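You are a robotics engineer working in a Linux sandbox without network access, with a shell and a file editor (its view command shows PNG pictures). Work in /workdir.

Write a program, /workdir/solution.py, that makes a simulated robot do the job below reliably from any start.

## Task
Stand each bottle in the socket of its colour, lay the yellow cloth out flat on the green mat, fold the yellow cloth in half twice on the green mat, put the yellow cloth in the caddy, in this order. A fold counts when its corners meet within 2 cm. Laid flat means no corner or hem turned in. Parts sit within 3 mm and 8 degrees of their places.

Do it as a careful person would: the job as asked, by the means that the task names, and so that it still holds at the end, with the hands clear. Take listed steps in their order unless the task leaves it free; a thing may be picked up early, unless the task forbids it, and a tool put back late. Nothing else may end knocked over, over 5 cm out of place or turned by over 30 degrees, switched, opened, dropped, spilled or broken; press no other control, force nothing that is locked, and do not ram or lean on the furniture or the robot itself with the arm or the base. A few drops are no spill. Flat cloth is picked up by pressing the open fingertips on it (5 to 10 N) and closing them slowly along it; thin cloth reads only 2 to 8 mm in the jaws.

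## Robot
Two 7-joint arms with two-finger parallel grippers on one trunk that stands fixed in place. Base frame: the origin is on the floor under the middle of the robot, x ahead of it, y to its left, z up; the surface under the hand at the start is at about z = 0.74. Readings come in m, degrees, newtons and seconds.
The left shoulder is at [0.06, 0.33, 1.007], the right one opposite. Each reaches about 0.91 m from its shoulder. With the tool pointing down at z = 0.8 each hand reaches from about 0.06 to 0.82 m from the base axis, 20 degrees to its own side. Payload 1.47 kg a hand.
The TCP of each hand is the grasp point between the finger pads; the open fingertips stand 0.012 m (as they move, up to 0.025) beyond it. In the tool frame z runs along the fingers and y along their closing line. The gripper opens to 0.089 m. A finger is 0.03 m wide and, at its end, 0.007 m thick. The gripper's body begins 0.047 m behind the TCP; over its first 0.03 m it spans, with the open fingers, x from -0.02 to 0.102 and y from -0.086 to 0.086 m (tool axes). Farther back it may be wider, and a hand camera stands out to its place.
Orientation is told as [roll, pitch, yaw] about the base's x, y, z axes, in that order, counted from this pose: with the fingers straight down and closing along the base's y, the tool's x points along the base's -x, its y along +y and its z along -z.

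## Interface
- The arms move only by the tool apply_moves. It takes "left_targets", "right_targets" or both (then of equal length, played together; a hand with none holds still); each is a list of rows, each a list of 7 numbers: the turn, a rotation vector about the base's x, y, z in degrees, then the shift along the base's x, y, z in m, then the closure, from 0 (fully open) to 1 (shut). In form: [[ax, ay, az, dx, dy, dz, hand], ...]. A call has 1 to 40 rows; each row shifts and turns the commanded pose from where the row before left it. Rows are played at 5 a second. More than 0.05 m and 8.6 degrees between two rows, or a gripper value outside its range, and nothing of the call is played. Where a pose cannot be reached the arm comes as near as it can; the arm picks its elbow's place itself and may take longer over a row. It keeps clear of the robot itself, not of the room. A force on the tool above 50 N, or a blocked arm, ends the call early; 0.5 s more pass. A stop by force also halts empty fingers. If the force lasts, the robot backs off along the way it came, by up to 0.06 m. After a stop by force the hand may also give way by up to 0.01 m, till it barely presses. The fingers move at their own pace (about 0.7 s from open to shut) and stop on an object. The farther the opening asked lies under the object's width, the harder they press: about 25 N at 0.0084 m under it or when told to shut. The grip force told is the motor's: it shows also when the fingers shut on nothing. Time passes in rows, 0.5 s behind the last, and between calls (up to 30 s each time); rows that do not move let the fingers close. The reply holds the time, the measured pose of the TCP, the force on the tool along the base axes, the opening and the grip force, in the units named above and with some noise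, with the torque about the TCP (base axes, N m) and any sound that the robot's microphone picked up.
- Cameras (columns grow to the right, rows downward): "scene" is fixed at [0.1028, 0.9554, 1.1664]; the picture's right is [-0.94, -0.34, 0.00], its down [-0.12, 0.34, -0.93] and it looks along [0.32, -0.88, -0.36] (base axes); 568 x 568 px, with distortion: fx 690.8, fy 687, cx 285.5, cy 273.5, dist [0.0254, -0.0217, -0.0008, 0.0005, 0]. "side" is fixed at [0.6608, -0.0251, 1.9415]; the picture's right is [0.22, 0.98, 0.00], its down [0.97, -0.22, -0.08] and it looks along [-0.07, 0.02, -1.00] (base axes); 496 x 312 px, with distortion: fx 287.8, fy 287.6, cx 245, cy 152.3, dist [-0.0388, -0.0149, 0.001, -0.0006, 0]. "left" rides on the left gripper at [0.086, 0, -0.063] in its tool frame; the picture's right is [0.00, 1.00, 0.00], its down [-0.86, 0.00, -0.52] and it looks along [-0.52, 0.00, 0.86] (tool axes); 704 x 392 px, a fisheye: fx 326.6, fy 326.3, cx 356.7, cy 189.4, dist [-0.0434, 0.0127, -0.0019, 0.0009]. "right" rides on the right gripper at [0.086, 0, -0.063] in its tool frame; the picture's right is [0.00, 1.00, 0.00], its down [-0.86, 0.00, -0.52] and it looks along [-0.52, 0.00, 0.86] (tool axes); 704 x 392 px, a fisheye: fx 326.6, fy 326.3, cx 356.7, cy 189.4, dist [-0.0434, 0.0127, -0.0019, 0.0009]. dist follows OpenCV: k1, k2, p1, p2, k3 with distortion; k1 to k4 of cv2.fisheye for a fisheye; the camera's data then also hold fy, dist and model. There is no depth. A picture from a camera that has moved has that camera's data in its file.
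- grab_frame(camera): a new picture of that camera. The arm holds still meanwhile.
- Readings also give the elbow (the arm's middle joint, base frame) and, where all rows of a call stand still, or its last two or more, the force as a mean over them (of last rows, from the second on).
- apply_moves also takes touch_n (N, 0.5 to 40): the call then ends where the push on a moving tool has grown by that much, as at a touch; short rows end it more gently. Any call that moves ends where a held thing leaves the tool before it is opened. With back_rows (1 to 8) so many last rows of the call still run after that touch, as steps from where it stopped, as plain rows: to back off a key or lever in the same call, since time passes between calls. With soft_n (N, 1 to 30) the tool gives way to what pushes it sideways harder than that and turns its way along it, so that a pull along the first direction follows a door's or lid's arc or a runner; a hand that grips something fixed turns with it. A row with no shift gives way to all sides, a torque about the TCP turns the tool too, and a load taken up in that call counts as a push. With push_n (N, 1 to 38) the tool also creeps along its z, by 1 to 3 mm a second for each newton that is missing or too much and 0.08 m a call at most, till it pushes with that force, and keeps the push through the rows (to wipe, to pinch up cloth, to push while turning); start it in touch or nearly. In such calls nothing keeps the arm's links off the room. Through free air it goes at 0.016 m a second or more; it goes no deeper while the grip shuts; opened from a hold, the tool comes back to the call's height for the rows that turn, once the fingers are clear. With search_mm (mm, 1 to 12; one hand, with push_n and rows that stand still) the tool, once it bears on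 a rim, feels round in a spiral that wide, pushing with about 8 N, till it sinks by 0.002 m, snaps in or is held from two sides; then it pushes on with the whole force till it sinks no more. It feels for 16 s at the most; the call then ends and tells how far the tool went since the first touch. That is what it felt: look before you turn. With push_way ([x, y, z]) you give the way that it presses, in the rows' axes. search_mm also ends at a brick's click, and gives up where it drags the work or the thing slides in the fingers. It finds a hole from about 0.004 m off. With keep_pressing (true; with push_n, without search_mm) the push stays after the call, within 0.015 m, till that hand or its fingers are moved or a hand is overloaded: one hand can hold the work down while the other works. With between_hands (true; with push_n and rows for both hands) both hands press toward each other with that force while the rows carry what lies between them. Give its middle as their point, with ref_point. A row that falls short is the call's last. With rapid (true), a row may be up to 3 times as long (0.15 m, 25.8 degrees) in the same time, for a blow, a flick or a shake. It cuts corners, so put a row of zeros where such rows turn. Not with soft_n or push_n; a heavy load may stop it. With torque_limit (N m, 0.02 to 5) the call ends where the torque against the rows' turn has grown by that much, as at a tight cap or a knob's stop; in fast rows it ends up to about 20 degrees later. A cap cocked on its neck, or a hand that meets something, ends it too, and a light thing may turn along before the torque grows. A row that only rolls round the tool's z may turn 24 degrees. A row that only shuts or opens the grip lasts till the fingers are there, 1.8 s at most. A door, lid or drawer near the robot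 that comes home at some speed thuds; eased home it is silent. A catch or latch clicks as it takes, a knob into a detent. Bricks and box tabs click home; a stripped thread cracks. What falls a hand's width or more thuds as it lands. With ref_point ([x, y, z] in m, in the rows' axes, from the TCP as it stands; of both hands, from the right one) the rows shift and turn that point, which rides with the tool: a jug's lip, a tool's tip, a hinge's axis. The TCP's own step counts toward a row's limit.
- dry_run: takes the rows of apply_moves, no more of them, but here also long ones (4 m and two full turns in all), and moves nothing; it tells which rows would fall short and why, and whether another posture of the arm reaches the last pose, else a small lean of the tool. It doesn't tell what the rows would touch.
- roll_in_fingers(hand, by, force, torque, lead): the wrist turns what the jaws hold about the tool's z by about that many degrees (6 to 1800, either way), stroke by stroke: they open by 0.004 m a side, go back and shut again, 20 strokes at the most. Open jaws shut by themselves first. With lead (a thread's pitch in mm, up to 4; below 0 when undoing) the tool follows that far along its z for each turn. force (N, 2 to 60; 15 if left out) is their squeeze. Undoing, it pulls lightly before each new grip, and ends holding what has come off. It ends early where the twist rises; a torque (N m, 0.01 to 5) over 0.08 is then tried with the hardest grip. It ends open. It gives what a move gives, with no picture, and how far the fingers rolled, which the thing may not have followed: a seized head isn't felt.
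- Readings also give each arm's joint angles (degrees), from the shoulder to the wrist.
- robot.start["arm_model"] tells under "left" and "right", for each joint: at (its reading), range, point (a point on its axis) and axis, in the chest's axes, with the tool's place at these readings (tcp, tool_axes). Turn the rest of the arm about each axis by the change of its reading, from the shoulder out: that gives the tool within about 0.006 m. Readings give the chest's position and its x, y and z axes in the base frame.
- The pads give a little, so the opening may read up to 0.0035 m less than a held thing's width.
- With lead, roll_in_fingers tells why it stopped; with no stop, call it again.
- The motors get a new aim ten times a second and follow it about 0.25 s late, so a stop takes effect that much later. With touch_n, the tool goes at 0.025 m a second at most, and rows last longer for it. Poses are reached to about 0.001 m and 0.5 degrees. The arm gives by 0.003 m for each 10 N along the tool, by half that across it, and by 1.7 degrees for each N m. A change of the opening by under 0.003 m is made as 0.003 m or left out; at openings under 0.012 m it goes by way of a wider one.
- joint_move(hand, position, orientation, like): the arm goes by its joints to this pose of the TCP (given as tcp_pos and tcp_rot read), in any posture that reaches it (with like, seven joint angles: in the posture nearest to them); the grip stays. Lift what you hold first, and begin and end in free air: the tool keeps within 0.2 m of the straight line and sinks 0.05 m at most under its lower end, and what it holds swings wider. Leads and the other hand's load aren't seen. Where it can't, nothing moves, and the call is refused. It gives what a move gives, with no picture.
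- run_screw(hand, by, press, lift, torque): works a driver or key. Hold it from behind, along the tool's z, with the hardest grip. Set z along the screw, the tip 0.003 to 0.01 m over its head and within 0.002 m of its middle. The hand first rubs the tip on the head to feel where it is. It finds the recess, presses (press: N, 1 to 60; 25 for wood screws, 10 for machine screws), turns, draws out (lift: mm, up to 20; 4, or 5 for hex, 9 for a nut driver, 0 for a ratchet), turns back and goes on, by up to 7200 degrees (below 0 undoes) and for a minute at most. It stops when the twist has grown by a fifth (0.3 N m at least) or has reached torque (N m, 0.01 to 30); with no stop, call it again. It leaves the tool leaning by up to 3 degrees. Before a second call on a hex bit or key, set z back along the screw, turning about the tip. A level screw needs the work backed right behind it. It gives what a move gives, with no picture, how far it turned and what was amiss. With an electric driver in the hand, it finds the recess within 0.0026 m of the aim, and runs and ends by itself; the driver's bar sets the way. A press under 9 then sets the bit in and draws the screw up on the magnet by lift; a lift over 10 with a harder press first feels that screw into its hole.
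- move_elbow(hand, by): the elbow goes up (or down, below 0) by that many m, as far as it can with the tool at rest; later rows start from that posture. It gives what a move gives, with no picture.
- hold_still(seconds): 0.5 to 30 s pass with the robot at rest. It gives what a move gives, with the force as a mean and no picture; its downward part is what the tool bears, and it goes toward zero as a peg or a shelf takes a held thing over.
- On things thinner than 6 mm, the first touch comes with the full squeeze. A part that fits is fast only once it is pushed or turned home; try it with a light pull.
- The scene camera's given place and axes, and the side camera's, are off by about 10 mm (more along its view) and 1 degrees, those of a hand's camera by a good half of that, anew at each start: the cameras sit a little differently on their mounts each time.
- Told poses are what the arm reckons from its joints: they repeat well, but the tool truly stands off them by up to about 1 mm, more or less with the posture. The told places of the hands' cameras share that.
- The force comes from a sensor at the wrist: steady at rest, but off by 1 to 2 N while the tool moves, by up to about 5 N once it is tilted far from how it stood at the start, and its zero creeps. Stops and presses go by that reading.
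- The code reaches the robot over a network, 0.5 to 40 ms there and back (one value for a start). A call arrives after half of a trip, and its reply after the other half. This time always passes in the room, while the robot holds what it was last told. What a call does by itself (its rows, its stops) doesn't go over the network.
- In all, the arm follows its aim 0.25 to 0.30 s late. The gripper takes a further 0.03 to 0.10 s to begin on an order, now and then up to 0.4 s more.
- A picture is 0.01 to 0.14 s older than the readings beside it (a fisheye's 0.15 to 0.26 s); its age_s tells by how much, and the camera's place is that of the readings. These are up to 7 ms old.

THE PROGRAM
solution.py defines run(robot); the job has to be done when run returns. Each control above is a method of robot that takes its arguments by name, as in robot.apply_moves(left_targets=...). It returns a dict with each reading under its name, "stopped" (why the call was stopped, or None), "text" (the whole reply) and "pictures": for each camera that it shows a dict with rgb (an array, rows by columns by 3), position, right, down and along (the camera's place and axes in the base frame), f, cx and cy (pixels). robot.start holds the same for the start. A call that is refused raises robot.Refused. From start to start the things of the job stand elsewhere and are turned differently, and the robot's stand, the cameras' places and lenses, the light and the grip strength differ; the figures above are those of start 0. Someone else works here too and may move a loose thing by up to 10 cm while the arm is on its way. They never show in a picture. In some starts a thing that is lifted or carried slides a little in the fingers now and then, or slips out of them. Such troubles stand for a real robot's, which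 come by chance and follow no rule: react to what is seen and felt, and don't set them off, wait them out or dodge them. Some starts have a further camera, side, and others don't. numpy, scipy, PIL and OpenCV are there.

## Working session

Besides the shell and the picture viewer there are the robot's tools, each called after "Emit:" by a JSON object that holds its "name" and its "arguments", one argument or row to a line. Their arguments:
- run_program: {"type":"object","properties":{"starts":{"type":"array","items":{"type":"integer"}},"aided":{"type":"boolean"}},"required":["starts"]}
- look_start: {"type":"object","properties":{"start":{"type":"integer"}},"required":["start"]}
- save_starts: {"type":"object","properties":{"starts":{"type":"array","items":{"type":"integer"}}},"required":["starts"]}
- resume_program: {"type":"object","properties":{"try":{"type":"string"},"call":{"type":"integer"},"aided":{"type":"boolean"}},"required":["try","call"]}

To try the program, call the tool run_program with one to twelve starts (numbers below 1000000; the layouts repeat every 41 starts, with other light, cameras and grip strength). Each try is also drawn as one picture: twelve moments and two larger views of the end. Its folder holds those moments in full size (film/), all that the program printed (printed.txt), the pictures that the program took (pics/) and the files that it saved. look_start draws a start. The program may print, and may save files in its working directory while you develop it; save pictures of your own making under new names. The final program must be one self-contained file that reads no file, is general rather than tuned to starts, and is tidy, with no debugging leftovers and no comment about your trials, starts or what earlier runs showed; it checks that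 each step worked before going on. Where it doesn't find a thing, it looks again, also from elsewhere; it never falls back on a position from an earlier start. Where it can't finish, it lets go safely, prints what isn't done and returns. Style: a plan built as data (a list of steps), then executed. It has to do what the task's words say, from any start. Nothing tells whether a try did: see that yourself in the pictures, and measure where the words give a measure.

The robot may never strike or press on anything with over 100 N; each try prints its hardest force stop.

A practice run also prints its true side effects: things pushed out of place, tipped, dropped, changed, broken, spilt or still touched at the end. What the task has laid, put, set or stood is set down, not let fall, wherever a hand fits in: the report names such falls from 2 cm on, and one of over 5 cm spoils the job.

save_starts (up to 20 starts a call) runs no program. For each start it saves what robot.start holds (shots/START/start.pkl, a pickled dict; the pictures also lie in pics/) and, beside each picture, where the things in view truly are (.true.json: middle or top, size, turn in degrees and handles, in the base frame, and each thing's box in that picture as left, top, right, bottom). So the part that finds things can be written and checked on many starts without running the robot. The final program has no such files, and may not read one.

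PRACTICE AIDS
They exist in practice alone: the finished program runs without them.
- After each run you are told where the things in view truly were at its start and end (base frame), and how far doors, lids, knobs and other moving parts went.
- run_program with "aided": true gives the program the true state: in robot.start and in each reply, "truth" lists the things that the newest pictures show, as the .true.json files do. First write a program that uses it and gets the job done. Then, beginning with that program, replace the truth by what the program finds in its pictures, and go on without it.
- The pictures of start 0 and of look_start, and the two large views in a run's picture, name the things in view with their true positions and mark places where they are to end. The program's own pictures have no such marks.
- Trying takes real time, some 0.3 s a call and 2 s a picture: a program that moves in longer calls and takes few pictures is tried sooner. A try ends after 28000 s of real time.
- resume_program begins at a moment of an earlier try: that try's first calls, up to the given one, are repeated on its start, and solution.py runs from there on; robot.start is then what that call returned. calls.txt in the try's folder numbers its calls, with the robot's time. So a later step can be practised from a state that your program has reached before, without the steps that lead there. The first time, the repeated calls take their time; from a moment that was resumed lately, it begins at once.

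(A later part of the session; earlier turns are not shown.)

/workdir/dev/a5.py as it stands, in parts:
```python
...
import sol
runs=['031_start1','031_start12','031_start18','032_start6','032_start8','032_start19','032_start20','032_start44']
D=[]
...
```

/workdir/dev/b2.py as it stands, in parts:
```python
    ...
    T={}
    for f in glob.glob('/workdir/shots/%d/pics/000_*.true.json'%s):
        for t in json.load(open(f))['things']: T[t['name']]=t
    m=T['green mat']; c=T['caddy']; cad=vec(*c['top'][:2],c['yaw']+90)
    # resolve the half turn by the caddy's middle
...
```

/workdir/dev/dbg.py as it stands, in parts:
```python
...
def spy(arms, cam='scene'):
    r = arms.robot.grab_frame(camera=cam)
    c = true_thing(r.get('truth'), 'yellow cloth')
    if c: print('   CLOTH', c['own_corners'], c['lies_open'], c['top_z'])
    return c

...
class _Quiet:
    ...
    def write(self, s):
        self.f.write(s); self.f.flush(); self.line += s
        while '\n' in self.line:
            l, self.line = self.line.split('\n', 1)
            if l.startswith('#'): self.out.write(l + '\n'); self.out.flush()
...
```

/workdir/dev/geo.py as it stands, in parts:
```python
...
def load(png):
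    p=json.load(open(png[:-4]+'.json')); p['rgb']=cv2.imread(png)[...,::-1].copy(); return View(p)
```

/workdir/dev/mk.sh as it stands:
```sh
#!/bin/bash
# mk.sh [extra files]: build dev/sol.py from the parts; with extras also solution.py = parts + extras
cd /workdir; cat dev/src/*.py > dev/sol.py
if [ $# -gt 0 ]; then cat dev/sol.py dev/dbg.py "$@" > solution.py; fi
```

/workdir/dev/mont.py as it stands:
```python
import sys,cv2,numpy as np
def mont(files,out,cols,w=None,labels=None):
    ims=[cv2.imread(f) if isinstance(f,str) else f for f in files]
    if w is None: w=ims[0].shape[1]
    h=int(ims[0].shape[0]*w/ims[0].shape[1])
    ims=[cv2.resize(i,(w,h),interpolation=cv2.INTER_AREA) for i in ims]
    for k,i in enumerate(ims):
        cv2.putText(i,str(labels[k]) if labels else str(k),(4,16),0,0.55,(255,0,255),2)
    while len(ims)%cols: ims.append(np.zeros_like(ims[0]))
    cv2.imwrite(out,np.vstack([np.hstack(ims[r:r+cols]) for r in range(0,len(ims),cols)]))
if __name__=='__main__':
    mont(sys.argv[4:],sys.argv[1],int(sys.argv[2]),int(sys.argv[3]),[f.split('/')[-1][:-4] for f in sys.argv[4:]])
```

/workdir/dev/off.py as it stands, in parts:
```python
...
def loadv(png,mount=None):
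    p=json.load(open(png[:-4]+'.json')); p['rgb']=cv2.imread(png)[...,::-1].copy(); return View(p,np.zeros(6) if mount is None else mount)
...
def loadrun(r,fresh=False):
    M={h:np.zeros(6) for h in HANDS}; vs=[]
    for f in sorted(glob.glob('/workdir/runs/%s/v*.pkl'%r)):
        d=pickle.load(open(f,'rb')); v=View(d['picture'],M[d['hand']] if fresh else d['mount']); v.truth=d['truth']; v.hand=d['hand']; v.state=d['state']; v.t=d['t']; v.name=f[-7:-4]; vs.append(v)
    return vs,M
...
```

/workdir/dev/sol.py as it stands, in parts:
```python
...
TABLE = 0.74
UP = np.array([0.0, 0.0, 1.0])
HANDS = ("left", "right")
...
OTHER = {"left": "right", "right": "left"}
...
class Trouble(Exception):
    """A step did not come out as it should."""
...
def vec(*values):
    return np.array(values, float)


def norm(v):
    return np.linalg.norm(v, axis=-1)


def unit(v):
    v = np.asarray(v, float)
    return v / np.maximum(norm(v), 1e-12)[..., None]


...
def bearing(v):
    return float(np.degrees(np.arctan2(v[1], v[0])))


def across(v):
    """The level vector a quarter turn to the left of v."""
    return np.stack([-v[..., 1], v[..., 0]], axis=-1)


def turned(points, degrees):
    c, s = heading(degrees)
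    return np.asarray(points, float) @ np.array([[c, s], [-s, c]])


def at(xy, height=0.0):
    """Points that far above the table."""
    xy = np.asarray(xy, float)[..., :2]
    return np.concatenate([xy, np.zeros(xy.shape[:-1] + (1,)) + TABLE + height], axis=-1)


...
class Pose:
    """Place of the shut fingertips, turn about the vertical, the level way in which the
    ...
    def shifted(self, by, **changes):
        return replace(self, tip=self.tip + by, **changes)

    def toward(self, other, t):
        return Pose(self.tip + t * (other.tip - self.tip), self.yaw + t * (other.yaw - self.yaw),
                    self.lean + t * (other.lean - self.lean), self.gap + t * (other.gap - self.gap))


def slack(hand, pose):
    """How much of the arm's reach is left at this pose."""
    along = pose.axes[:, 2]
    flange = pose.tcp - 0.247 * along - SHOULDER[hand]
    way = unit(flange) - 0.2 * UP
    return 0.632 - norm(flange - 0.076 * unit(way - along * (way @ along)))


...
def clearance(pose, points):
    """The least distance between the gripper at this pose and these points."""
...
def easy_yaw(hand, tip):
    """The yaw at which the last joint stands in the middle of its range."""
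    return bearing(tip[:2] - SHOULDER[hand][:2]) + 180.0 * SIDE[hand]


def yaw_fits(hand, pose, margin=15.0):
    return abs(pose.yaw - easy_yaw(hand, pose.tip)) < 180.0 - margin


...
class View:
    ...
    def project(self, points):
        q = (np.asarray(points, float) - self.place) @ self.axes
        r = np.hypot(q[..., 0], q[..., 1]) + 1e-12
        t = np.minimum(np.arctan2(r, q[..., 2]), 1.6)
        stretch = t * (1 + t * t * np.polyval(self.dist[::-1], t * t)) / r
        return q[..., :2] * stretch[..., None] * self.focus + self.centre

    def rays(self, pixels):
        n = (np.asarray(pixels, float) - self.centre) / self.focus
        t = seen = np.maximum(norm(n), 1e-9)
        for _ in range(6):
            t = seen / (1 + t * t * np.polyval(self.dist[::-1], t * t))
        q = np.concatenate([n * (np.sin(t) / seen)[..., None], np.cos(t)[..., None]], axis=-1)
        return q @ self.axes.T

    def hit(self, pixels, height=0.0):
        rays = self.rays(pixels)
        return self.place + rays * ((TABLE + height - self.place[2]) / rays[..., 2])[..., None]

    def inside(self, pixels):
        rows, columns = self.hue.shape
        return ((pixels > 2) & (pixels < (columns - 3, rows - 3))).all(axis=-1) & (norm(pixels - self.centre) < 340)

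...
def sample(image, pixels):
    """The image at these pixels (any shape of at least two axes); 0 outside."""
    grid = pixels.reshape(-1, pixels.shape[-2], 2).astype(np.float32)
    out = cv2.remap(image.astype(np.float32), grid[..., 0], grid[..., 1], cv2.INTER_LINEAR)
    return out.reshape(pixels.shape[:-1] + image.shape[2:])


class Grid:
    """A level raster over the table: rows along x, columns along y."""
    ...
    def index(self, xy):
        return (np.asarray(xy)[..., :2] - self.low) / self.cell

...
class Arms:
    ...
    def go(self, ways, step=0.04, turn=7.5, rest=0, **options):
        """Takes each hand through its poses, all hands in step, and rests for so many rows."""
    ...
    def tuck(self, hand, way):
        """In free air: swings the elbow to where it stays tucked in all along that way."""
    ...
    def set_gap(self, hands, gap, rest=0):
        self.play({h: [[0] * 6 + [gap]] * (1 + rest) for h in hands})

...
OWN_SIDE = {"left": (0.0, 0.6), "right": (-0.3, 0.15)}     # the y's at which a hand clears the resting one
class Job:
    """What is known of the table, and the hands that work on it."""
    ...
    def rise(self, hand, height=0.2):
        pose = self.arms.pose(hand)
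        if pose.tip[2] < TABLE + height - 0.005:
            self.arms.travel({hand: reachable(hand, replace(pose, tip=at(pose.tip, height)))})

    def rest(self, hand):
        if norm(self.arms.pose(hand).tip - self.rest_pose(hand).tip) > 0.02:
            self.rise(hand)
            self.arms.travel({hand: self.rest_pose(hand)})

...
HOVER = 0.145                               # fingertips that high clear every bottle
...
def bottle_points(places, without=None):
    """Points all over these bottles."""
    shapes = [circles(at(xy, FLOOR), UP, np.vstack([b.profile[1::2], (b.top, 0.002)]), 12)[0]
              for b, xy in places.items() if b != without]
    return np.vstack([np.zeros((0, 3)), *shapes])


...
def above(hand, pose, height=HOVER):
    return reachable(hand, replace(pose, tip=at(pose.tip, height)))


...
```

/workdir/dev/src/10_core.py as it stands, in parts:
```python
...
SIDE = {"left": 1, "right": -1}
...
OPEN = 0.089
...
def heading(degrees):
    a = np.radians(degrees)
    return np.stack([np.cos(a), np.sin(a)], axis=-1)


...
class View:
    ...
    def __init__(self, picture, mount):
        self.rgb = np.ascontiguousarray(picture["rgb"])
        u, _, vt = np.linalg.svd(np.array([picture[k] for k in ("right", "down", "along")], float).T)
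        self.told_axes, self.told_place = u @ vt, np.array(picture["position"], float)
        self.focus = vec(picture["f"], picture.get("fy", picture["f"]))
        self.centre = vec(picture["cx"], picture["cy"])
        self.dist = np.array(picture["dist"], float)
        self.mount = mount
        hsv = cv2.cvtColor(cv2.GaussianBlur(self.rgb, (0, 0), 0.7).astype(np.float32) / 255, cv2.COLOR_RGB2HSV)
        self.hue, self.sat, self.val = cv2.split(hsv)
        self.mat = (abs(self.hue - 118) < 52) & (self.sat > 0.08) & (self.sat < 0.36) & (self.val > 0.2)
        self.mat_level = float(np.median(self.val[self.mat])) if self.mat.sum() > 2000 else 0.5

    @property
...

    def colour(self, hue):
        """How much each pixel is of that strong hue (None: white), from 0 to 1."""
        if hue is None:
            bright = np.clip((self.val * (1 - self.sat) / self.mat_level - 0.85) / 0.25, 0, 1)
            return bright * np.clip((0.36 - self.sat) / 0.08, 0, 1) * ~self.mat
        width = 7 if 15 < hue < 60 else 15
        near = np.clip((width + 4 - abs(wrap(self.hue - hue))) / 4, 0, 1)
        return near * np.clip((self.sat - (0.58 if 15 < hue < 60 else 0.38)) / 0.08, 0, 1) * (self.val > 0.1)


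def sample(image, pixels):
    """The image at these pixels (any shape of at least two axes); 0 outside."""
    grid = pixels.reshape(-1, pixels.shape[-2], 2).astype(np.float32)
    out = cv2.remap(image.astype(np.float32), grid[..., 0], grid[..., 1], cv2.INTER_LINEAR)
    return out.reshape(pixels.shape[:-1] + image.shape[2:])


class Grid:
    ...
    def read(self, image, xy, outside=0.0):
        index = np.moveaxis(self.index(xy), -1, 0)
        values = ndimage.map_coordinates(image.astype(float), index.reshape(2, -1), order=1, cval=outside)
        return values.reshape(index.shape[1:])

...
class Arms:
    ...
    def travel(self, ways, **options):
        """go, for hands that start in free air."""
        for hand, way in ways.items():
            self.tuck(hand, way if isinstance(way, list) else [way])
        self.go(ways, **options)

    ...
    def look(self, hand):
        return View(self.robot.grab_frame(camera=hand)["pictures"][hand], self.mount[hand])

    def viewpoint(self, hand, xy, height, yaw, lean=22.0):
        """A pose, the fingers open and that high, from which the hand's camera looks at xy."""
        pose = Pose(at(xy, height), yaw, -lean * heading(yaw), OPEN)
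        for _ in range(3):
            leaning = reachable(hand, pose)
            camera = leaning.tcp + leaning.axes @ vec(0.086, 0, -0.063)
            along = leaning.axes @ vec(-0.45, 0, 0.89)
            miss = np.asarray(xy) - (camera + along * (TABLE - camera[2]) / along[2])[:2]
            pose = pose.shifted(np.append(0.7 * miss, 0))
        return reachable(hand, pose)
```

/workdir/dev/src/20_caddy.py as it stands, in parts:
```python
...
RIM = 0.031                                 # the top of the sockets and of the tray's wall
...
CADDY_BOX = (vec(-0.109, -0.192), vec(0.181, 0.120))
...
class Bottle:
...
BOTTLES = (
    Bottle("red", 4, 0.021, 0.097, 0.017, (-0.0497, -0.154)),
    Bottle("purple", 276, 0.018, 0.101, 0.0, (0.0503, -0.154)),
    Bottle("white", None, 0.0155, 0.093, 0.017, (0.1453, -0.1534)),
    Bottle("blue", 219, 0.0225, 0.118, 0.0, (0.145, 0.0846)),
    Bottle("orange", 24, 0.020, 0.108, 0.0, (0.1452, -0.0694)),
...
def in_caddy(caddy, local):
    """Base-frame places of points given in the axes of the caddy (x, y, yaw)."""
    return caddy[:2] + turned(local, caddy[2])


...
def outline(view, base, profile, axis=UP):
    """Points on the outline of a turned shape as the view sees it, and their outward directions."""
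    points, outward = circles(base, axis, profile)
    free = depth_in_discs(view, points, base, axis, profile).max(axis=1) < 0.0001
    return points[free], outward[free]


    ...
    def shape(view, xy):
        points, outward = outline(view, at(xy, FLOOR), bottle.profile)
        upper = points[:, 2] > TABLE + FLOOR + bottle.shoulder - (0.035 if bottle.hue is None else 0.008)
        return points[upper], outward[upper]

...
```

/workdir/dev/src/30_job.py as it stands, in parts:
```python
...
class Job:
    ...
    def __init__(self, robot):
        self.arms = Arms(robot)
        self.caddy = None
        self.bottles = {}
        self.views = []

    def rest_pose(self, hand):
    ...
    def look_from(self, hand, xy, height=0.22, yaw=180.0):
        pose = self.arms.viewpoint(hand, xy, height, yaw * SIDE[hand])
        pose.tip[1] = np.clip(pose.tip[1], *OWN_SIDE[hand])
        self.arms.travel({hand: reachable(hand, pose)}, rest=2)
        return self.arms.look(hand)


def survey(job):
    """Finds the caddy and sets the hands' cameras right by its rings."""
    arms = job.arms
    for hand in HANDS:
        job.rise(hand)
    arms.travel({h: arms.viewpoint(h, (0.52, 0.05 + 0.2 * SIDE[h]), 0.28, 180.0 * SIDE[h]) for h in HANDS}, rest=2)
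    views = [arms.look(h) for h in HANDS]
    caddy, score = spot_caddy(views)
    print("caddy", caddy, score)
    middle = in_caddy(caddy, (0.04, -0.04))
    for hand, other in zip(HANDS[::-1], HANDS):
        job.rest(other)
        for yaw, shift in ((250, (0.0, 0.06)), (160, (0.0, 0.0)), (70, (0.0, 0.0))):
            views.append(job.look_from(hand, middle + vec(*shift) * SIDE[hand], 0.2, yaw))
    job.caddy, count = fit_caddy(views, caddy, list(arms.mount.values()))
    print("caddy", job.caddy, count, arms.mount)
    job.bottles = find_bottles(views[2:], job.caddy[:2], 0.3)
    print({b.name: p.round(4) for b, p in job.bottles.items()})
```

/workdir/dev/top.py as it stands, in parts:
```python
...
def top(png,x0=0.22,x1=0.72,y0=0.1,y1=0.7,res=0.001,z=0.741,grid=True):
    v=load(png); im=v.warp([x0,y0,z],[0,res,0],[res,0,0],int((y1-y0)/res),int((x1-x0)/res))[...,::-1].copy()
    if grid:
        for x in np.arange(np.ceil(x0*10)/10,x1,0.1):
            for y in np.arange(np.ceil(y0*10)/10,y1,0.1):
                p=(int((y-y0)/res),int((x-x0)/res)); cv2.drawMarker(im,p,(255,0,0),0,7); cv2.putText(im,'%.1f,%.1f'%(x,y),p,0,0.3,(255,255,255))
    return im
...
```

```bash
cd /workdir/dev; cat > b3.py <<P
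from off import *
import os
R=[]
plot=np.full((700,900,3),255,np.uint8)
def put(u,v,col):
    for a,b in zip(u,v):
        x,y=int(200+a*700),int(100-b*250)
        if 0<=x<900 and 0<=y<700: plot[y,x]=col
rng=np.random.default_rng(0)
for s in sorted(int(d) for d in os.listdir('/workdir/shots')):
  for cam in ('left','right'):
    f='/workdir/shots/%d/pics/000_%s.png'%(s,cam)
    v=loadv(f); T={}
    for g in glob.glob('/workdir/shots/%d/pics/000_*.true.json'%s):
        for t in json.load(open(g))['things']: T[t['name']]=t
    m=np.array(T['green mat']['top'][:2])
    rgb=cv2.GaussianBlur(v.rgb,(0,0),0.7).astype(float)+4
    px=np.moveaxis(np.indices(v.hue.shape),0,-1)[...,::-1]; ok=v.inside(px)
    xy=v.hit(px)[...,:2]; down=v.rays(px)[...,2]<-0.3
    onmat=(abs(xy-m)<(0.25,0.355)).all(-1)&down&ok
    mat=onmat&v.mat
    ref=np.median(rgb[mat],0)
    L=np.log(rgb/ref); u=L[...,0]-L[...,1]; w=L[...,2]-L[...,1]
    cloth=cv2.erode((onmat&(abs(v.hue-48)<14)&(v.sat>0.3)&(v.val>0.15)).astype(np.uint8),np.ones((7,7)))>0
    wood=(abs(xy[...,0]-m[0]+0.12)<0.12)&(abs(xy[...,1]-m[1]-0.5)<0.06)&down&ok&(v.val>0.3)
    q=lambda a,k:np.percentile(a[k],[2,50,98]).round(2) if k.sum()>50 else None
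    if s%4==0 and cam=='left': print(s,cam,ref.round(),'cloth',q(u,cloth),q(w,cloth),q(L[...,1],cloth),'wood',q(u,wood),q(w,wood),q(L[...,1],wood))
    for k,col in ((mat,(0,160,0)),(wood,(30,60,120)),(cloth,(0,190,255))):
        i=np.flatnonzero(k)
        if len(i): i=rng.choice(i,400); put(u.ravel()[i],w.ravel()[i],col)
for a in np.arange(0,1,0.2): cv2.putText(plot,'%.1f'%a,(int(200+a*700),20),0,0.4,(0,0,0))
for b in np.arange(-2,0.1,0.25): cv2.putText(plot,'%.2f'%b,(10,int(100-b*250)),0,0.4,(0,0,0))
cv2.imwrite('m1.png',plot)
P
python3 b3.py
```

```text
0 left [101. 123. 103.] cloth [0.25 0.34 0.39] [-1.14 -0.9  -0.33] [-0.15  0.44  0.62] wood [0.31 0.32 0.34] [-0.2  -0.16 -0.14] [0.19 0.34 0.43]
4 left [107. 125. 108.] cloth [0.28 0.34 0.39] [-1.16 -0.91 -0.4 ] [-0.2   0.39  0.57] wood [0.31 0.32 0.34] [-0.2  -0.17 -0.15] [0.13 0.27 0.35]
8 left [ 94. 109.  88.] cloth [0.27 0.34 0.41] [-1.2  -0.9  -0.36] [-0.21  0.5   0.66] wood [0.31 0.33 0.35] [-0.2  -0.17 -0.13] [0.22 0.35 0.43]
12 left [109. 126. 102.] cloth [0.22 0.33 0.39] [-1.17 -0.85 -0.3 ] [-0.19  0.36  0.55] wood [0.3  0.32 0.34] [-0.2  -0.17 -0.11] [0.05 0.23 0.3 ]
16 left [102. 112.  93.] cloth [0.26 0.33 0.43] [-1.2  -0.89 -0.37] [-0.32  0.44  0.6 ] wood [0.28 0.32 0.34] [-0.21 -0.18 -0.11] [0.11 0.27 0.36]
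20 left [ 85. 102.  87.] cloth [0.29 0.35 0.4 ] [-1.18 -0.93 -0.4 ] [-0.13  0.49  0.62] wood [0.31 0.33 0.35] [-0.21 -0.17 -0.13] [0.16 0.3  0.39]
24 left [ 92. 107.  87.] cloth [0.29 0.34 0.45] [-1.26 -0.96 -0.38] [-0.44  0.37  0.58] wood [0.31 0.32 0.34] [-0.21 -0.17 -0.14] [0.16 0.28 0.35]
28 left [120. 137. 113.] cloth [0.21 0.32 0.38] [-1.11 -0.93 -0.44] [-0.18  0.42  0.56] wood [0.31 0.32 0.33] [-0.2  -0.17 -0.14] [0.12 0.27 0.35]
32 left [ 97. 115.  97.] cloth [0.21 0.29 0.4 ] [-1.2  -0.84 -0.35] [-0.19  0.39  0.53] wood [0.3  0.32 0.34] [-0.2  -0.16 -0.14] [0.13 0.27 0.34]
36 left [103. 115.  94.] cloth [0.22 0.31 0.38] [-1.16 -0.87 -0.35] [-0.13  0.4   0.57] wood [0.29 0.32 0.34] [-0.21 -0.18 -0.13] [0.05 0.24 0.31]
40 left [78. 86. 66.] cloth [0.29 0.35 0.41] [-1.22 -0.96 -0.35] [-0.16  0.44  0.65] wood [0.32 0.34 0.36] [-0.21 -0.17 -0.13] [0.18 0.34 0.41]
44 left [106. 115.  98.] cloth [0.22 0.32 0.42] [-1.3  -0.87 -0.32] [-0.39  0.43  0.64] wood [0.29 0.31 0.33] [-0.21 -0.18 -0.15] [0.19 0.32 0.39]
```

View /workdir/dev/m1.png

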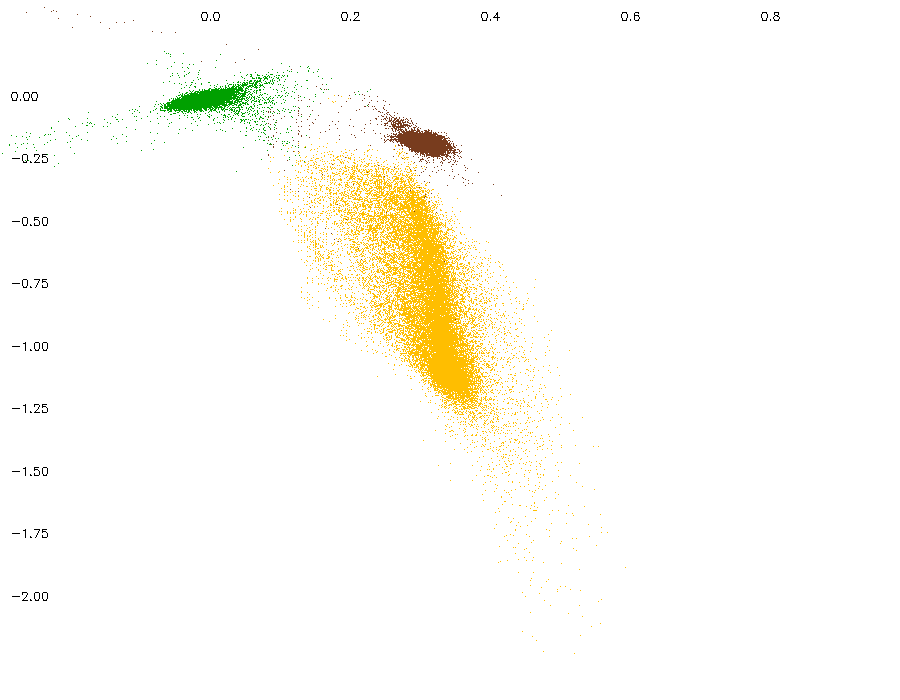

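```bash
cd /workdir/dev; cat > b4.py <<P
from off import *
ims=[]
for r in ('031_start18','031_start20','031_start19'):
    vs,M=loadrun(r)
    g=Grid((0.1,-0.2),(0.95,0.85),0.0018)
    im=np.zeros(g.shape+(3,),np.uint8)
    for v in vs[:2][::-1]:
        px=v.project(at(g.xy)); ok=v.inside(px)
        im[ok]=sample(v.rgb,px).astype(np.uint8)[ok][...,::-1]
    for x in np.arange(0.2,0.95,0.1):
        for y in np.arange(-0.1,0.85,0.1):
            i=g.index(vec(x,y)); p=(int(i[1]),int(i[0])); cv2.drawMarker(im,p,(255,0,0),0,7); cv2.putText(im,'%.1f,%.1f'%(x,y),p,0,0.3,(255,255,255))
    ims.append(im)
mont(ims,'/workdir/dev/m1.png',3)
P
python3 b4.py
```

```text
(no output)
```

View /workdir/dev/m1.png

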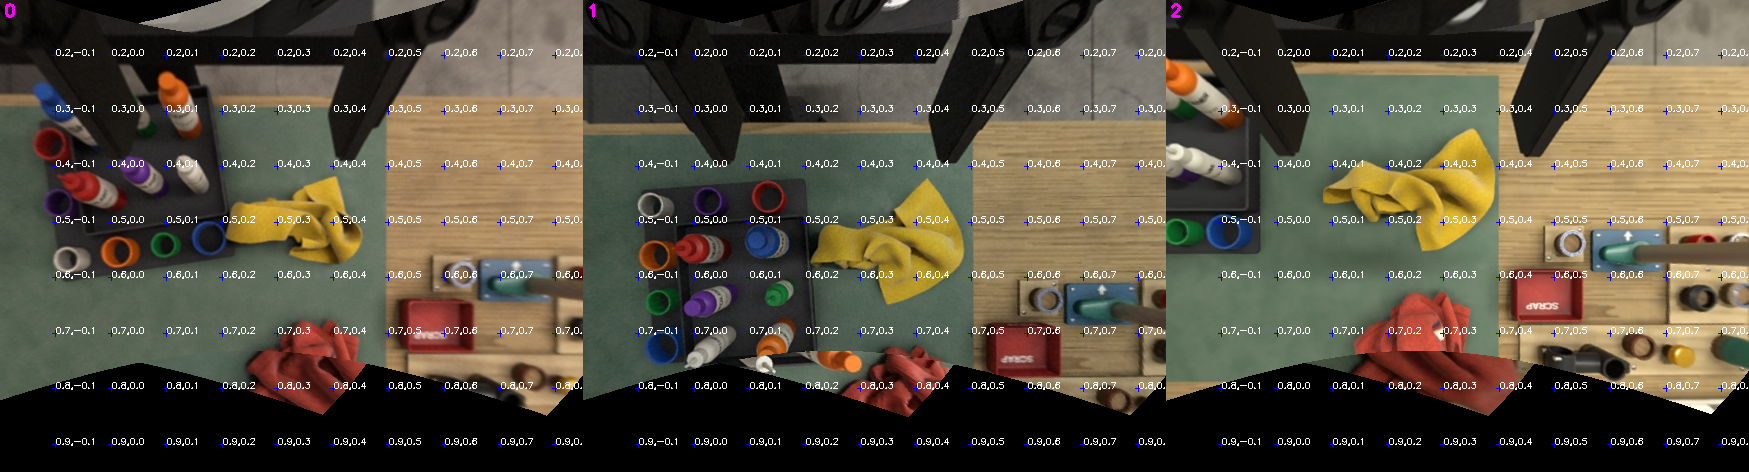

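```bash
cd /workdir; for s in 0 20 8 12; do tail -2 runs/033_start$s/calls.txt; grep -c placed runs/033_start$s/log.txt; grep ^caddy runs/033_start$s/log.txt | tail -1; done; head -12 runs/033_start0/calls.txt
```

```text
86 155.4 s apply_moves
87 155.4 s grab_frame
6
caddy [0.4515 0.0571 4.8854] 3091 {'left': array([ 0.0013, -0.0046, -0.0089, -0.0021,  0.0004, -0.0119]), 'right': array([-0.0076,  0.0037, -0.0029,  0.0009,  0.0004,  0.0114])}
91 160.4 s apply_moves
92 160.4 s grab_frame
6
caddy [  0.6186   0.0988 273.4207] 2862 {'left': array([ 0.0079, -0.0077,  0.0091,  0.0045,  0.0017, -0.0017]), 'right': array([-0.0007,  0.0001, -0.0022, -0.0024,  0.0009,  0.0072])}
88 164.0 s apply_moves
89 164.0 s grab_frame
6
caddy [  0.6379   0.0099 179.2592] 2660 {'left': array([ 0.0108,  0.0025, -0.0054,  0.0003,  0.0021, -0.0033]), 'right': array([ 0.0103, -0.0046,  0.006 ,  0.0024, -0.001 , -0.0041])}
21 47.8 s apply_moves
22 47.8 s grab_frame
0
caddy [ 0.4086 -0.034  92.9271] 2393 {'left': array([-0.0047,  0.0047,  0.0032,  0.0081, -0.    ,  0.0043]), 'right': array([ 0.0008,  0.0065, -0.0002, -0.0007,  0.001 , -0.0088])}
1 1.5 s joint_move
2 7.5 s apply_moves
3 7.5 s grab_frame
4 7.6 s grab_frame
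5 10.7 s apply_moves
6 13.7 s apply_moves
7 13.7 s grab_frame
8 17.3 s apply_moves
9 17.3 s grab_frame
10 20.9 s apply_moves
11 20.9 s grab_frame
12 24.7 s apply_moves
```

```bash
cd /workdir; cat > dev/src/45_room.py <<'P'


# ---------------------------------------------------------------- making room

FREE_WALLS = (vec(-0.107, 0.0), vec(0.0, 0.118))        # the middles of the tray's walls that no socket stands at
CADDY_WEIGHT = vec(0.06, -0.05)                         # its centre of mass with the bottles in their sockets


def caddy_corners(caddy):
    (x0, y0), (x1, y1) = CADDY_BOX
    return in_caddy(caddy, np.array([(x0, y0), (x1, y0), (x1, y1), (x0, y1)]))


def wall_grips(job, way):
    """Hands and poses astride a wall of the tray, in line with the caddy's weight, the best first."""
    local = turned(way, -job.caddy[2])
    wall = max(FREE_WALLS, key=lambda w: abs(unit(w) @ local))
    normal = unit(wall)
    in_line = CADDY_WEIGHT + local * ((wall - CADDY_WEIGHT) @ normal) / (local @ normal)
    bottles, options = bottle_points(job.bottles), []
    for along in np.linspace(-0.07, 0.07, 15):
        spot = wall + along * across(normal)
        tip = at(in_caddy(job.caddy, spot), RIM - 0.015)
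        for hand in HANDS:
            for yaw in bearing(across(normal)) + job.caddy[2] + np.arange(-720, 720, 180):
                pose = Pose(tip, yaw, gap=0.022)
                ends = (pose, pose.shifted(at(way, -TABLE)))
                if yaw_fits(hand, pose, 40) and all(slack(hand, p) > 0 for p in ends) and clearance(pose, bottles) > 0.006:
                    astray = max(abs(p.tip[1] - np.clip(p.tip[1], *OWN_SIDE[hand])) for p in ends)
                    options.append((norm(spot - in_line) + astray + 1e-4 * abs(yaw - easy_yaw(hand, tip)), hand, pose))
    return [option[1:] for option in sorted(options, key=lambda o: o[0])]


def slide_caddy(job, way):
    arms = job.arms
    hand, pose = wall_grips(job, way)[0]
    print("wall", hand, pose)
    job.rest(OTHER[hand])
    job.rise(hand, HOVER)
    end = pose.shifted(np.append(way, 0))
    arms.tuck(hand, [above(hand, pose), pose, end])
    arms.go({hand: [above(hand, pose), pose.shifted(0.03 * UP)]})
    arms.go({hand: pose}, step=0.005, touch_n=4)
    if arms.touched:
        raise Trouble("the hand met something at the caddy's wall")
    arms.set_gap([hand], 0.0)
    arms.go({hand: replace(pose.toward(end, 0.5), gap=0.0)}, step=0.006)
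    arms.go({hand: replace(end, gap=0.0)}, step=0.006, rest=1)
    arms.set_gap([hand], pose.gap)
    arms.go({hand: [end.shifted(0.04 * UP), above(hand, end)]})
    job.caddy = job.caddy + np.append(way, 0)
    job.bottles = {b: xy + way for b, xy in job.bottles.items()}
P
cat >> dev/dbg.py <<'P'
def revive(robot, run):
    """a Job with the mounts and caddy of an earlier run"""
    import glob, re
    job = Job(robot)
    for f in sorted(glob.glob('/workdir/runs/%s/v*.pkl' % run))[8:]:
        d = _pickle.load(open(f, 'rb')); job.arms.mount[d['hand']][:] = d['mount']
    return job
def which(robot, runs):
    """the earlier run that this resumed one continues"""
    import os
    s = os.getcwd().split('start')[-1]
    return next(r for r in runs if r.endswith('start' + s))
P
cat > dev/u3.py <<'P'
def run(robot):
    job=revive(robot,which(robot,['033_start0','033_start20','033_start8']))
    t=spy(job.arms); tr=robot.grab_frame(camera='scene')['truth']
    import os,re
    l=[l for l in open('/workdir/runs/%s/log.txt'%which(robot,['033_start0','033_start20','033_start8'])) if l.startswith('caddy')][-1]
    job.caddy=np.array([float(x) for x in l.split('[')[1].split(']')[0].split()])
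    job.bottles={b:in_caddy(job.caddy,b.socket) for b in BOTTLES}
    def show():
        tr=robot.grab_frame(camera='scene')['truth']
        print('#',[(t['name'],t.get('centre',t.get('top')),t.get('yaw')) for t in (tr.get('things',tr) if isinstance(tr,dict) else tr) if 'caddy' in t['name'] or 'socket' in t['name']])
    show(); slide_caddy(job,vec(0,-0.11)); show(); slide_caddy(job,vec(0,0.11)); show()
P
dev/mk.sh dev/u3.py
```

```text
(no output)
```

Emit:
{"name": "resume_program", "arguments": {
  "try": "runs/033_start0",
  "call": 87,
  "aided": true
}}

```text
start 0: the program ran to its end; ended at 198 s after 23 calls; force stops 0; side effects: none; picture: runs/034_start0/film.png
truly, at the start (base frame, m): bike wash bottle middle [0.401, -0.023, 0.803], turned -105.0 degrees; wet lube bottle middle [0.386, 0.054, 0.799], turned -92.0 degrees; chain cleaner bottle middle [0.39, 0.129, 0.798], turned -79.0 degrees; dry lube bottle middle [0.491, 0.14, 0.799], turned -65.0 degrees; frame polish bottle middle [0.491, 0.067, 0.794], turned -65.0 degrees; tyre sealant bottle middle [0.506, -0.011, 0.801], turned -65.0 degrees; yellow cloth middle [0.545, 0.326, 0.759], its own corners [[0.568, 0.193, 0.742], [0.572, 0.33, 0.741], [0.435, 0.42, 0.741], [0.656, 0.359, 0.741]], 32% lying open; green mat top [0.61, 0.125, 0.74], turned -90.0 degrees; caddy top [0.451, 0.058, 0.744], turned -85.0 degrees; folded red jersey middle [0.505, -0.374, 0.771], turned -89.0 degrees; folded red jersey middle [0.515, -0.37, 0.75], turned -91.0 degrees; care caddy middle [0.489, 0.027, 0.755], turned -85.0 degrees; red junior jersey middle [0.823, 0.35, 0.772], its own corners (two of the hem, then the upper outer ends) [[0.744, 0.345, 0.741], [0.816, 0.354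, 0.741], [0.872, 0.251, 0.741], [0.768, 0.427, 0.741]], the middle of its top edge [0.907, 0.327, 0.745], 21% lying open
truly, at the end (base frame, m): bike wash bottle middle [0.589, 0.148, 0.803], turned -106.0 degrees; wet lube bottle middle [0.594, 0.072, 0.799], turned -89.0 degrees; chain cleaner bottle middle [0.598, -0.007, 0.798], turned -80.0 degrees; dry lube bottle middle [0.603, -0.09, 0.799], turned -67.0 degrees; frame polish bottle middle [0.509, -0.097, 0.794], turned -67.0 degrees; tyre sealant bottle middle [0.41, -0.103, 0.801], turned -66.0 degrees; yellow cloth middle [0.545, 0.326, 0.759], its own corners [[0.562, 0.185, 0.741], [0.572, 0.33, 0.741], [0.435, 0.42, 0.741], [0.656, 0.359, 0.741]], 32% lying open; green mat top [0.61, 0.125, 0.74], turned -90.0 degrees; caddy top [0.449, 0.055, 0.744], turned -86.0 degrees; care caddy middle [0.486, 0.023, 0.755], turned -86.0 degrees; folded red jersey middle [0.505, -0.374, 0.771], turned -89.0 degrees; folded red jersey middle [0.515, -0.37, 0.75], turned -91.0 degrees; red junior jersey middle [0.823, 0.35, 0.772], its own corners (two of the hem, then the upper outer ends) [[0.744, 0.345, 0.741], [0.816, 0.354, 0.741], [0.872, 0.251, 0.741], [0.768, 0.427, 0.741]], the middle of its top edge [0.907, 0.327, 0.745], 21% lying open
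# [('caddy', [0.451, 0.058, 0.744], -85.0), ('care caddy', [0.489, 0.027, 0.755], -85.0)]
# [('caddy', [0.452, -0.054, 0.744], -85.0), ('care caddy', [0.49, -0.084, 0.755], -85.0)]
# [('caddy', [0.449, 0.055, 0.744], -86.0), ('care caddy', [0.486, 0.023, 0.755], -86.0)]
```

```bash
cd /workdir; cut -c1-220 $(ls -d runs/* | tail -1)/log.txt
```

```text
   CLOTH [[0.568, 0.193, 0.742], [0.572, 0.33, 0.741], [0.435, 0.42, 0.741], [0.656, 0.359, 0.741]] 0.32 0.799
# [('caddy', [0.451, 0.058, 0.744], -85.0), ('care caddy', [0.489, 0.027, 0.755], -85.0)]
wall right Pose(tip=array([0.5112, 0.1806, 0.756 ]), yaw=np.float64(4.885400000000004), lean=array([0., 0.]), gap=0.022)
   . n2 t156.7 r1 l[0.5956, 0.0779, 0.94] y135 l[-0.0, 0.0] F[-0.5, 0.1, 0.4] g46.4 b0.22 
   . n12 t159.7 r3 l[0.36, 0.4607, 0.979] y180 l[0.0, -0.0] F[-0.3, -0.4, 0.2] g88.6 b0.19 
   . n28 t165.9 r5 r[0.5105, 0.1812, 0.786] y5 l[0.0, 0.0] F[-0.4, 0.4, -0.4] g22.0 b-0.23 
   . n7 t167.9 r2 r[0.5114, 0.1805, 0.756] y5 l[-0.0, 0.0] F[-0.3, 0.0, -0.5] g22.0 b-0.23 
   . n1 t168.8 r2 r[0.5105, 0.1816, 0.7562] y5 l[-0.0, 0.0] F[0.1, 3.0, -0.8] g4.0 b-0.23 
   . n10 t171.4 r6 r[0.5108, 0.1272, 0.7561] y5 l[-0.0, 0.0] F[-0.8, 5.8, -0.5] g4.0 b-0.28 
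   . n11 t174.2 r4 r[0.5107, 0.0722, 0.7563] y5 l[0.0, -0.0] F[-0.9, 6.3, -0.4] g4.0 b-0.33 
   . n1 t175.6 r2 r[0.5107, 0.0722, 0.7563] y5 l[0.0, -0.0] F[-0.8, 0.4, -0.4] g22.0 b-0.33 
   . n4 t177.0 r2 r[0.5129, 0.0658, 0.8846] y4 l[-0.0, -0.0] F[-0.5, -0.2, -0.5] g22.0 b-0.33 
# [('caddy', [0.452, -0.054, 0.744], -85.0), ('care caddy', [0.49, -0.084, 0.755], -85.0)]
wall left Pose(tip=array([0.4514, 0.0655, 0.756 ]), yaw=np.float64(184.8854), lean=array([0., 0.]), gap=0.022)
   . n2 t178.0 r1 r[0.5125, 0.0664, 0.9401] y4 l[-0.0, -0.0] F[-0.3, 0.1, -1.0] g22.0 b-0.33 
   . n25 t183.6 r4 r[0.4604, -0.2908, 0.9805] y-180 l[-0.0, 0.0] F[-0.3, 0.5, -0.8] g88.9 b-0.37 
   . n14 t187.2 r2 l[0.4507, 0.0645, 0.786] y185 l[-0.0, 0.0] F[0.1, 0.0, 0.3] g21.6 b0.24 
   . n7 t189.2 r2 l[0.4515, 0.066, 0.756] y185 l[-0.0, 0.0] F[0.1, -0.4, -0.1] g21.6 b0.23 
   . n1 t190.3 r1 l[0.4514, 0.0665, 0.756] y185 l[-0.0, 0.0] F[-0.1, 1.2, 0.7] g4.0 b0.23 
   . n9 t192.7 r3 l[0.4509, 0.1155, 0.7561] y183 l[0.0, -0.0] F[0.3, -5.9, 0.1] g4.0 b0.24 
   . n11 t195.5 r6 l[0.4519, 0.1751, 0.7562] y184 l[0.0, 0.0] F[-1.7, -6.0, 0.6] g4.0 b0.25 
   . n1 t196.9 r2 l[0.452, 0.1748, 0.7563] y184 l[0.0, 0.0] F[0.0, -0.2, 0.0] g22.0 b0.25 
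   . n4 t198.3 r1 l[0.4515, 0.181, 0.8848] y187 l[-0.0, 0.0] F[0.0, -0.1, -0.2] g22.0 b0.21 
# [('caddy', [0.449, 0.055, 0.744], -86.0), ('care caddy', [0.486, 0.023, 0.755], -86.0)]
```

```bash
cd /workdir; python3 - <<'P'
import re
s=open('dev/src/10_core.py').read()
s=s.replace('''        self.mat_level = float(np.median(self.val[self.mat])) if self.mat.sum() > 2000 else 0.5
''','''        self.mat_rgb = np.median(self.rgb[self.mat], axis=0) if self.mat.sum() > 2000 else vec(105, 122, 102)
        self.mat_level = self.mat_rgb.max() / 255
''')
s=s.replace('''    def colour(self, hue):''','''    def clear(self, pixels):
        """Which pixels lie inside and are not hidden by the hand's own, nearly shut fingers."""
        below = pixels[..., 1] - self.centre[1] - 20
        wedge = (below > 0) & (abs(pixels[..., 0] - self.centre[0]) < 70 + 0.5 * below + 2 * (below - 110).clip(0))
        return self.inside(pixels) & ~wedge

    def tones(self):
        """How much more red and how much less blue than the mat each pixel is."""
        tone = np.log((cv2.GaussianBlur(self.rgb.astype(np.float32), (0, 0), 0.7) + 4) / (self.mat_rgb + 4))
        return tone[..., 0] - tone[..., 1], tone[..., 1] - tone[..., 2]

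    def yellow(self):
        """How much each pixel is of the cloth's colour, from 0 to 1."""
        red, yellow = self.tones()
        return np.clip((yellow - 0.22) / 0.22, 0, 1) * (red > 0.02) * (red < 0.34 + 0.17 * yellow) * (self.val > 0.1)

    def colour(self, hue):''')
s=s.replace('''    grid = pixels.reshape(-1, pixels.shape[-2], 2).astype(np.float32)
''','''    if not pixels.size:
        return np.zeros(pixels.shape[:-1] + image.shape[2:])
    grid = pixels.reshape(-1, pixels.shape[-2], 2).astype(np.float32)
''')
s=s.replace('''    def viewpoint(self, hand, xy, height, yaw, lean=22.0):
        """A pose, the fingers open and that high, from which the hand's camera looks at xy."""
        pose = Pose(at(xy, height), yaw, -lean * heading(yaw), OPEN)''','''    def viewpoint(self, hand, xy, height, yaw, lean=22.0, gap=OPEN):
        """A pose, the fingers that high, from which the hand's camera looks at xy."""
        pose = Pose(at(xy, height), yaw, -lean * heading(yaw), gap)''')
open('dev/src/10_core.py','w').write(s)
P
cat > dev/src/25_cloth.py <<'P'


# ---------------------------------------------------------------- seeing the mat and the cloth

CLOTH = 0.31                                # the length of the cloth's hems


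def largest(mask):
    labels, count = ndimage.label(mask)
    return labels == 1 + np.argmax(np.bincount(labels.ravel(), minlength=2)[1:]) if count else mask


def find_mat(views):
    """The mat's near right and far left corners, or None."""
    grid = Grid((0.1, -0.5), (1.0, 0.7), 0.003)
    seen = np.zeros(grid.shape, bool)
    for view in views:
        red, yellow = view.tones()
        pixels = view.project(at(grid.xy))
        seen |= (sample(np.hypot(red, yellow) < 0.09, pixels) > 0.5) & view.inside(pixels)
    xy = grid.xy[largest(ndimage.binary_opening(seen, iterations=3))]
    if len(xy) * grid.cell ** 2 < 0.08:
        return None
    return np.percentile(xy, 0.5, axis=0) - 0.002, np.percentile(xy, 99.5, axis=0) + 0.002


def fit_line(points):
    """A point on the best line through these points, its direction from first to last, and the largest miss."""
    middle = points.mean(axis=0)
    way = np.linalg.svd(points - middle, full_matrices=False)[2][0]
    way = way * np.sign(way @ (points[-1] - points[0]) or 1)
    return middle, way, float(abs((points - middle) @ across(way)).max())


def crossing(first, second):
    (a, u, _), (b, v, _) = first, second
    return a + u * ((b - a) @ across(v)) / (u @ across(v) or 1e-9)


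@dataclass
class Corner:
    """A point of the cloth's outline that may be one of its own corners."""
    place: np.ndarray
    inward: np.ndarray
    angle: float
    index: int                              # along the outline
    promise: float


class Cloth:
    """The cloth's footprint: what all views that see a spot of the table show as yellow."""
    STEP = 0.002

    def __init__(self, views, height=0.002):
        self.grid = grid = Grid((0.1, -0.35), (0.95, 0.8), 0.0015)
        level = np.full(grid.shape, 2.0)
        for view in views:
            pixels = view.project(at(grid.xy, height))
            level = np.where(view.clear(pixels), np.minimum(level, sample(view.yellow(), pixels)), level)
        unseen = level > 1.5
        self.mask = ndimage.binary_fill_holes(largest(ndimage.binary_opening((level > 0.5) & ~unseen)))
        self.area = self.mask.sum() * grid.cell ** 2
        self.found = self.area > 0.06 * CLOTH ** 2
        if self.found:
            self.whole = not (ndimage.binary_dilation(self.mask, iterations=2) & unseen).any()
            self.middle = grid.xy[self.mask].mean(axis=0)
            self.outline = self.trace()

    def trace(self):
        """The outline in even steps, counterclockwise."""
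        contour = max(cv2.findContours(np.uint8(self.mask), cv2.RETR_EXTERNAL, cv2.CHAIN_APPROX_NONE)[0], key=len)
        points = self.grid.low + self.grid.cell * contour[:, 0, ::-1]
        points = points if cv2.contourArea(np.float32(points), True) > 0 else points[::-1]
        points = ndimage.gaussian_filter1d(points, 0.8, axis=0, mode="wrap")
        points = np.vstack([points, points[:1]])
        run = np.append(0, np.cumsum(norm(np.diff(points, axis=0))))
        steps = np.arange(0, run[-1] - self.STEP / 2, self.STEP)
        return np.column_stack([np.interp(steps, run, points[:, k]) for k in (0, 1)])

    def stretch(self, index, start, end):
        """The outline between two distances from one of its points."""
        count = round(abs(end - start) / self.STEP) + 1
        return self.outline[(index + np.round(np.linspace(start, end, count) / self.STEP).astype(int)) % len(self.outline)]

    def covers(self, xy):
        return self.grid.read(self.mask, xy) > 0.5

    def corners(self):
        """The outline's sharp, outward turns, counterclockwise."""
        back, ahead = (unit(np.roll(self.outline, k, axis=0) - self.outline) for k in (10, -10))
        angle = np.degrees(np.arctan2((across(ahead) * back).sum(axis=1), (ahead * back).sum(axis=1))) % 360
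        found = []
        for index in np.flatnonzero((angle == ndimage.minimum_filter1d(angle, 21, mode="wrap")) & (angle < 140)):
            sides = [fit_line(self.stretch(index, 0.006 * sign, 0.04 * sign)) for sign in (1, -1)]
            opening = (bearing(sides[1][1]) - bearing(sides[0][1])) % 360
            blunt = norm(crossing(*sides) - self.outline[index]) * np.sin(np.radians(min(opening, 90) / 2))
            doubt = (max(opening - 95, 0) / 20 + max(80 - opening, 0) / 60 + min(blunt / 0.004, 2)
                     + min(max(side[2] for side in sides) / 0.004, 1))
            found.append(Corner(self.outline[index], heading(bearing(sides[0][1]) + opening / 2), opening, index, 3 - doubt))
        return found

    def box(self):
        """The corners, counterclockwise, of the four straight sides that fit the outline."""
        corners = cv2.boxPoints(cv2.minAreaRect(np.float32(self.outline * 1000))).astype(float) / 1000
        corners = corners if cv2.contourArea(np.float32(corners), True) > 0 else corners[::-1]
        for reach in (0.03, 0.012):
            lines = []
            for a, b in zip(corners, np.roll(corners, -1, axis=0)):
                along, aside = (self.outline - a) @ unit(b - a), (self.outline - a) @ across(unit(b - a))
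                near = np.flatnonzero((abs(along / norm(b - a) - 0.5) < 0.38) & (abs(aside) < reach))
                lines.append(fit_line(self.outline[near[np.argsort(along[near])]] if len(near) > 15 else np.array([a, b])))
            corners = np.array([crossing(lines[k - 1], lines[k]) for k in range(4)])
        return corners
P
python3 - <<'P'
s=open('/workdir/dev/src/30_job.py').read()
s=s.replace('''        self.views = []
''','''        self.mat = None
        self.cloth = None
''')
s=s.replace('''def survey(job):''','''    def look_at_cloth(self, xy=None):
        """Looks at the cloth from both hands, again and from elsewhere until all of it shows."""
        arms = self.arms
        xy = self.cloth.middle if xy is None else xy
        for hand in HANDS:
            self.rise(hand)
        views = []
        for aside in (0.0, 0.0, -0.25, 0.2):
            aim = np.clip(xy + vec(0, aside), (0.36, -0.1), (0.62, 0.42))
            arms.travel({h: arms.viewpoint(h, aim + vec(-0.03, 0.15 * SIDE[h]), 0.30, 180.0 * SIDE[h], gap=0.014)
                         for h in HANDS}, rest=2)
            views += [arms.look(h) for h in HANDS]
            cloth = Cloth(views)
            if cloth.found:
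                self.cloth, xy = cloth, cloth.middle
                if cloth.whole:
                    return cloth
        if not cloth.found:
            raise Trouble("the cloth is not to be seen")
        return cloth


def survey(job):''').replace("return self.arms.look(hand)\n\n\n    def look_at","return self.arms.look(hand)\n\n    def look_at")
s=s.replace('''    job.bottles = find_bottles''','''    job.mat, job.cloth = find_mat(views[:2]), Cloth(views[:2])
    print("mat", job.mat)
    job.bottles = find_bottles''')
open('/workdir/dev/src/30_job.py','w').write(s)
P
cat > dev/u4.py <<'P'
def run(robot):
    job=Job(robot); survey(job)
    c=job.look_at_cloth()
    print('#',job.mat,c.area/CLOTH**2,c.whole)
P
dev/mk.sh dev/u4.py
```

```text
(no output)
```

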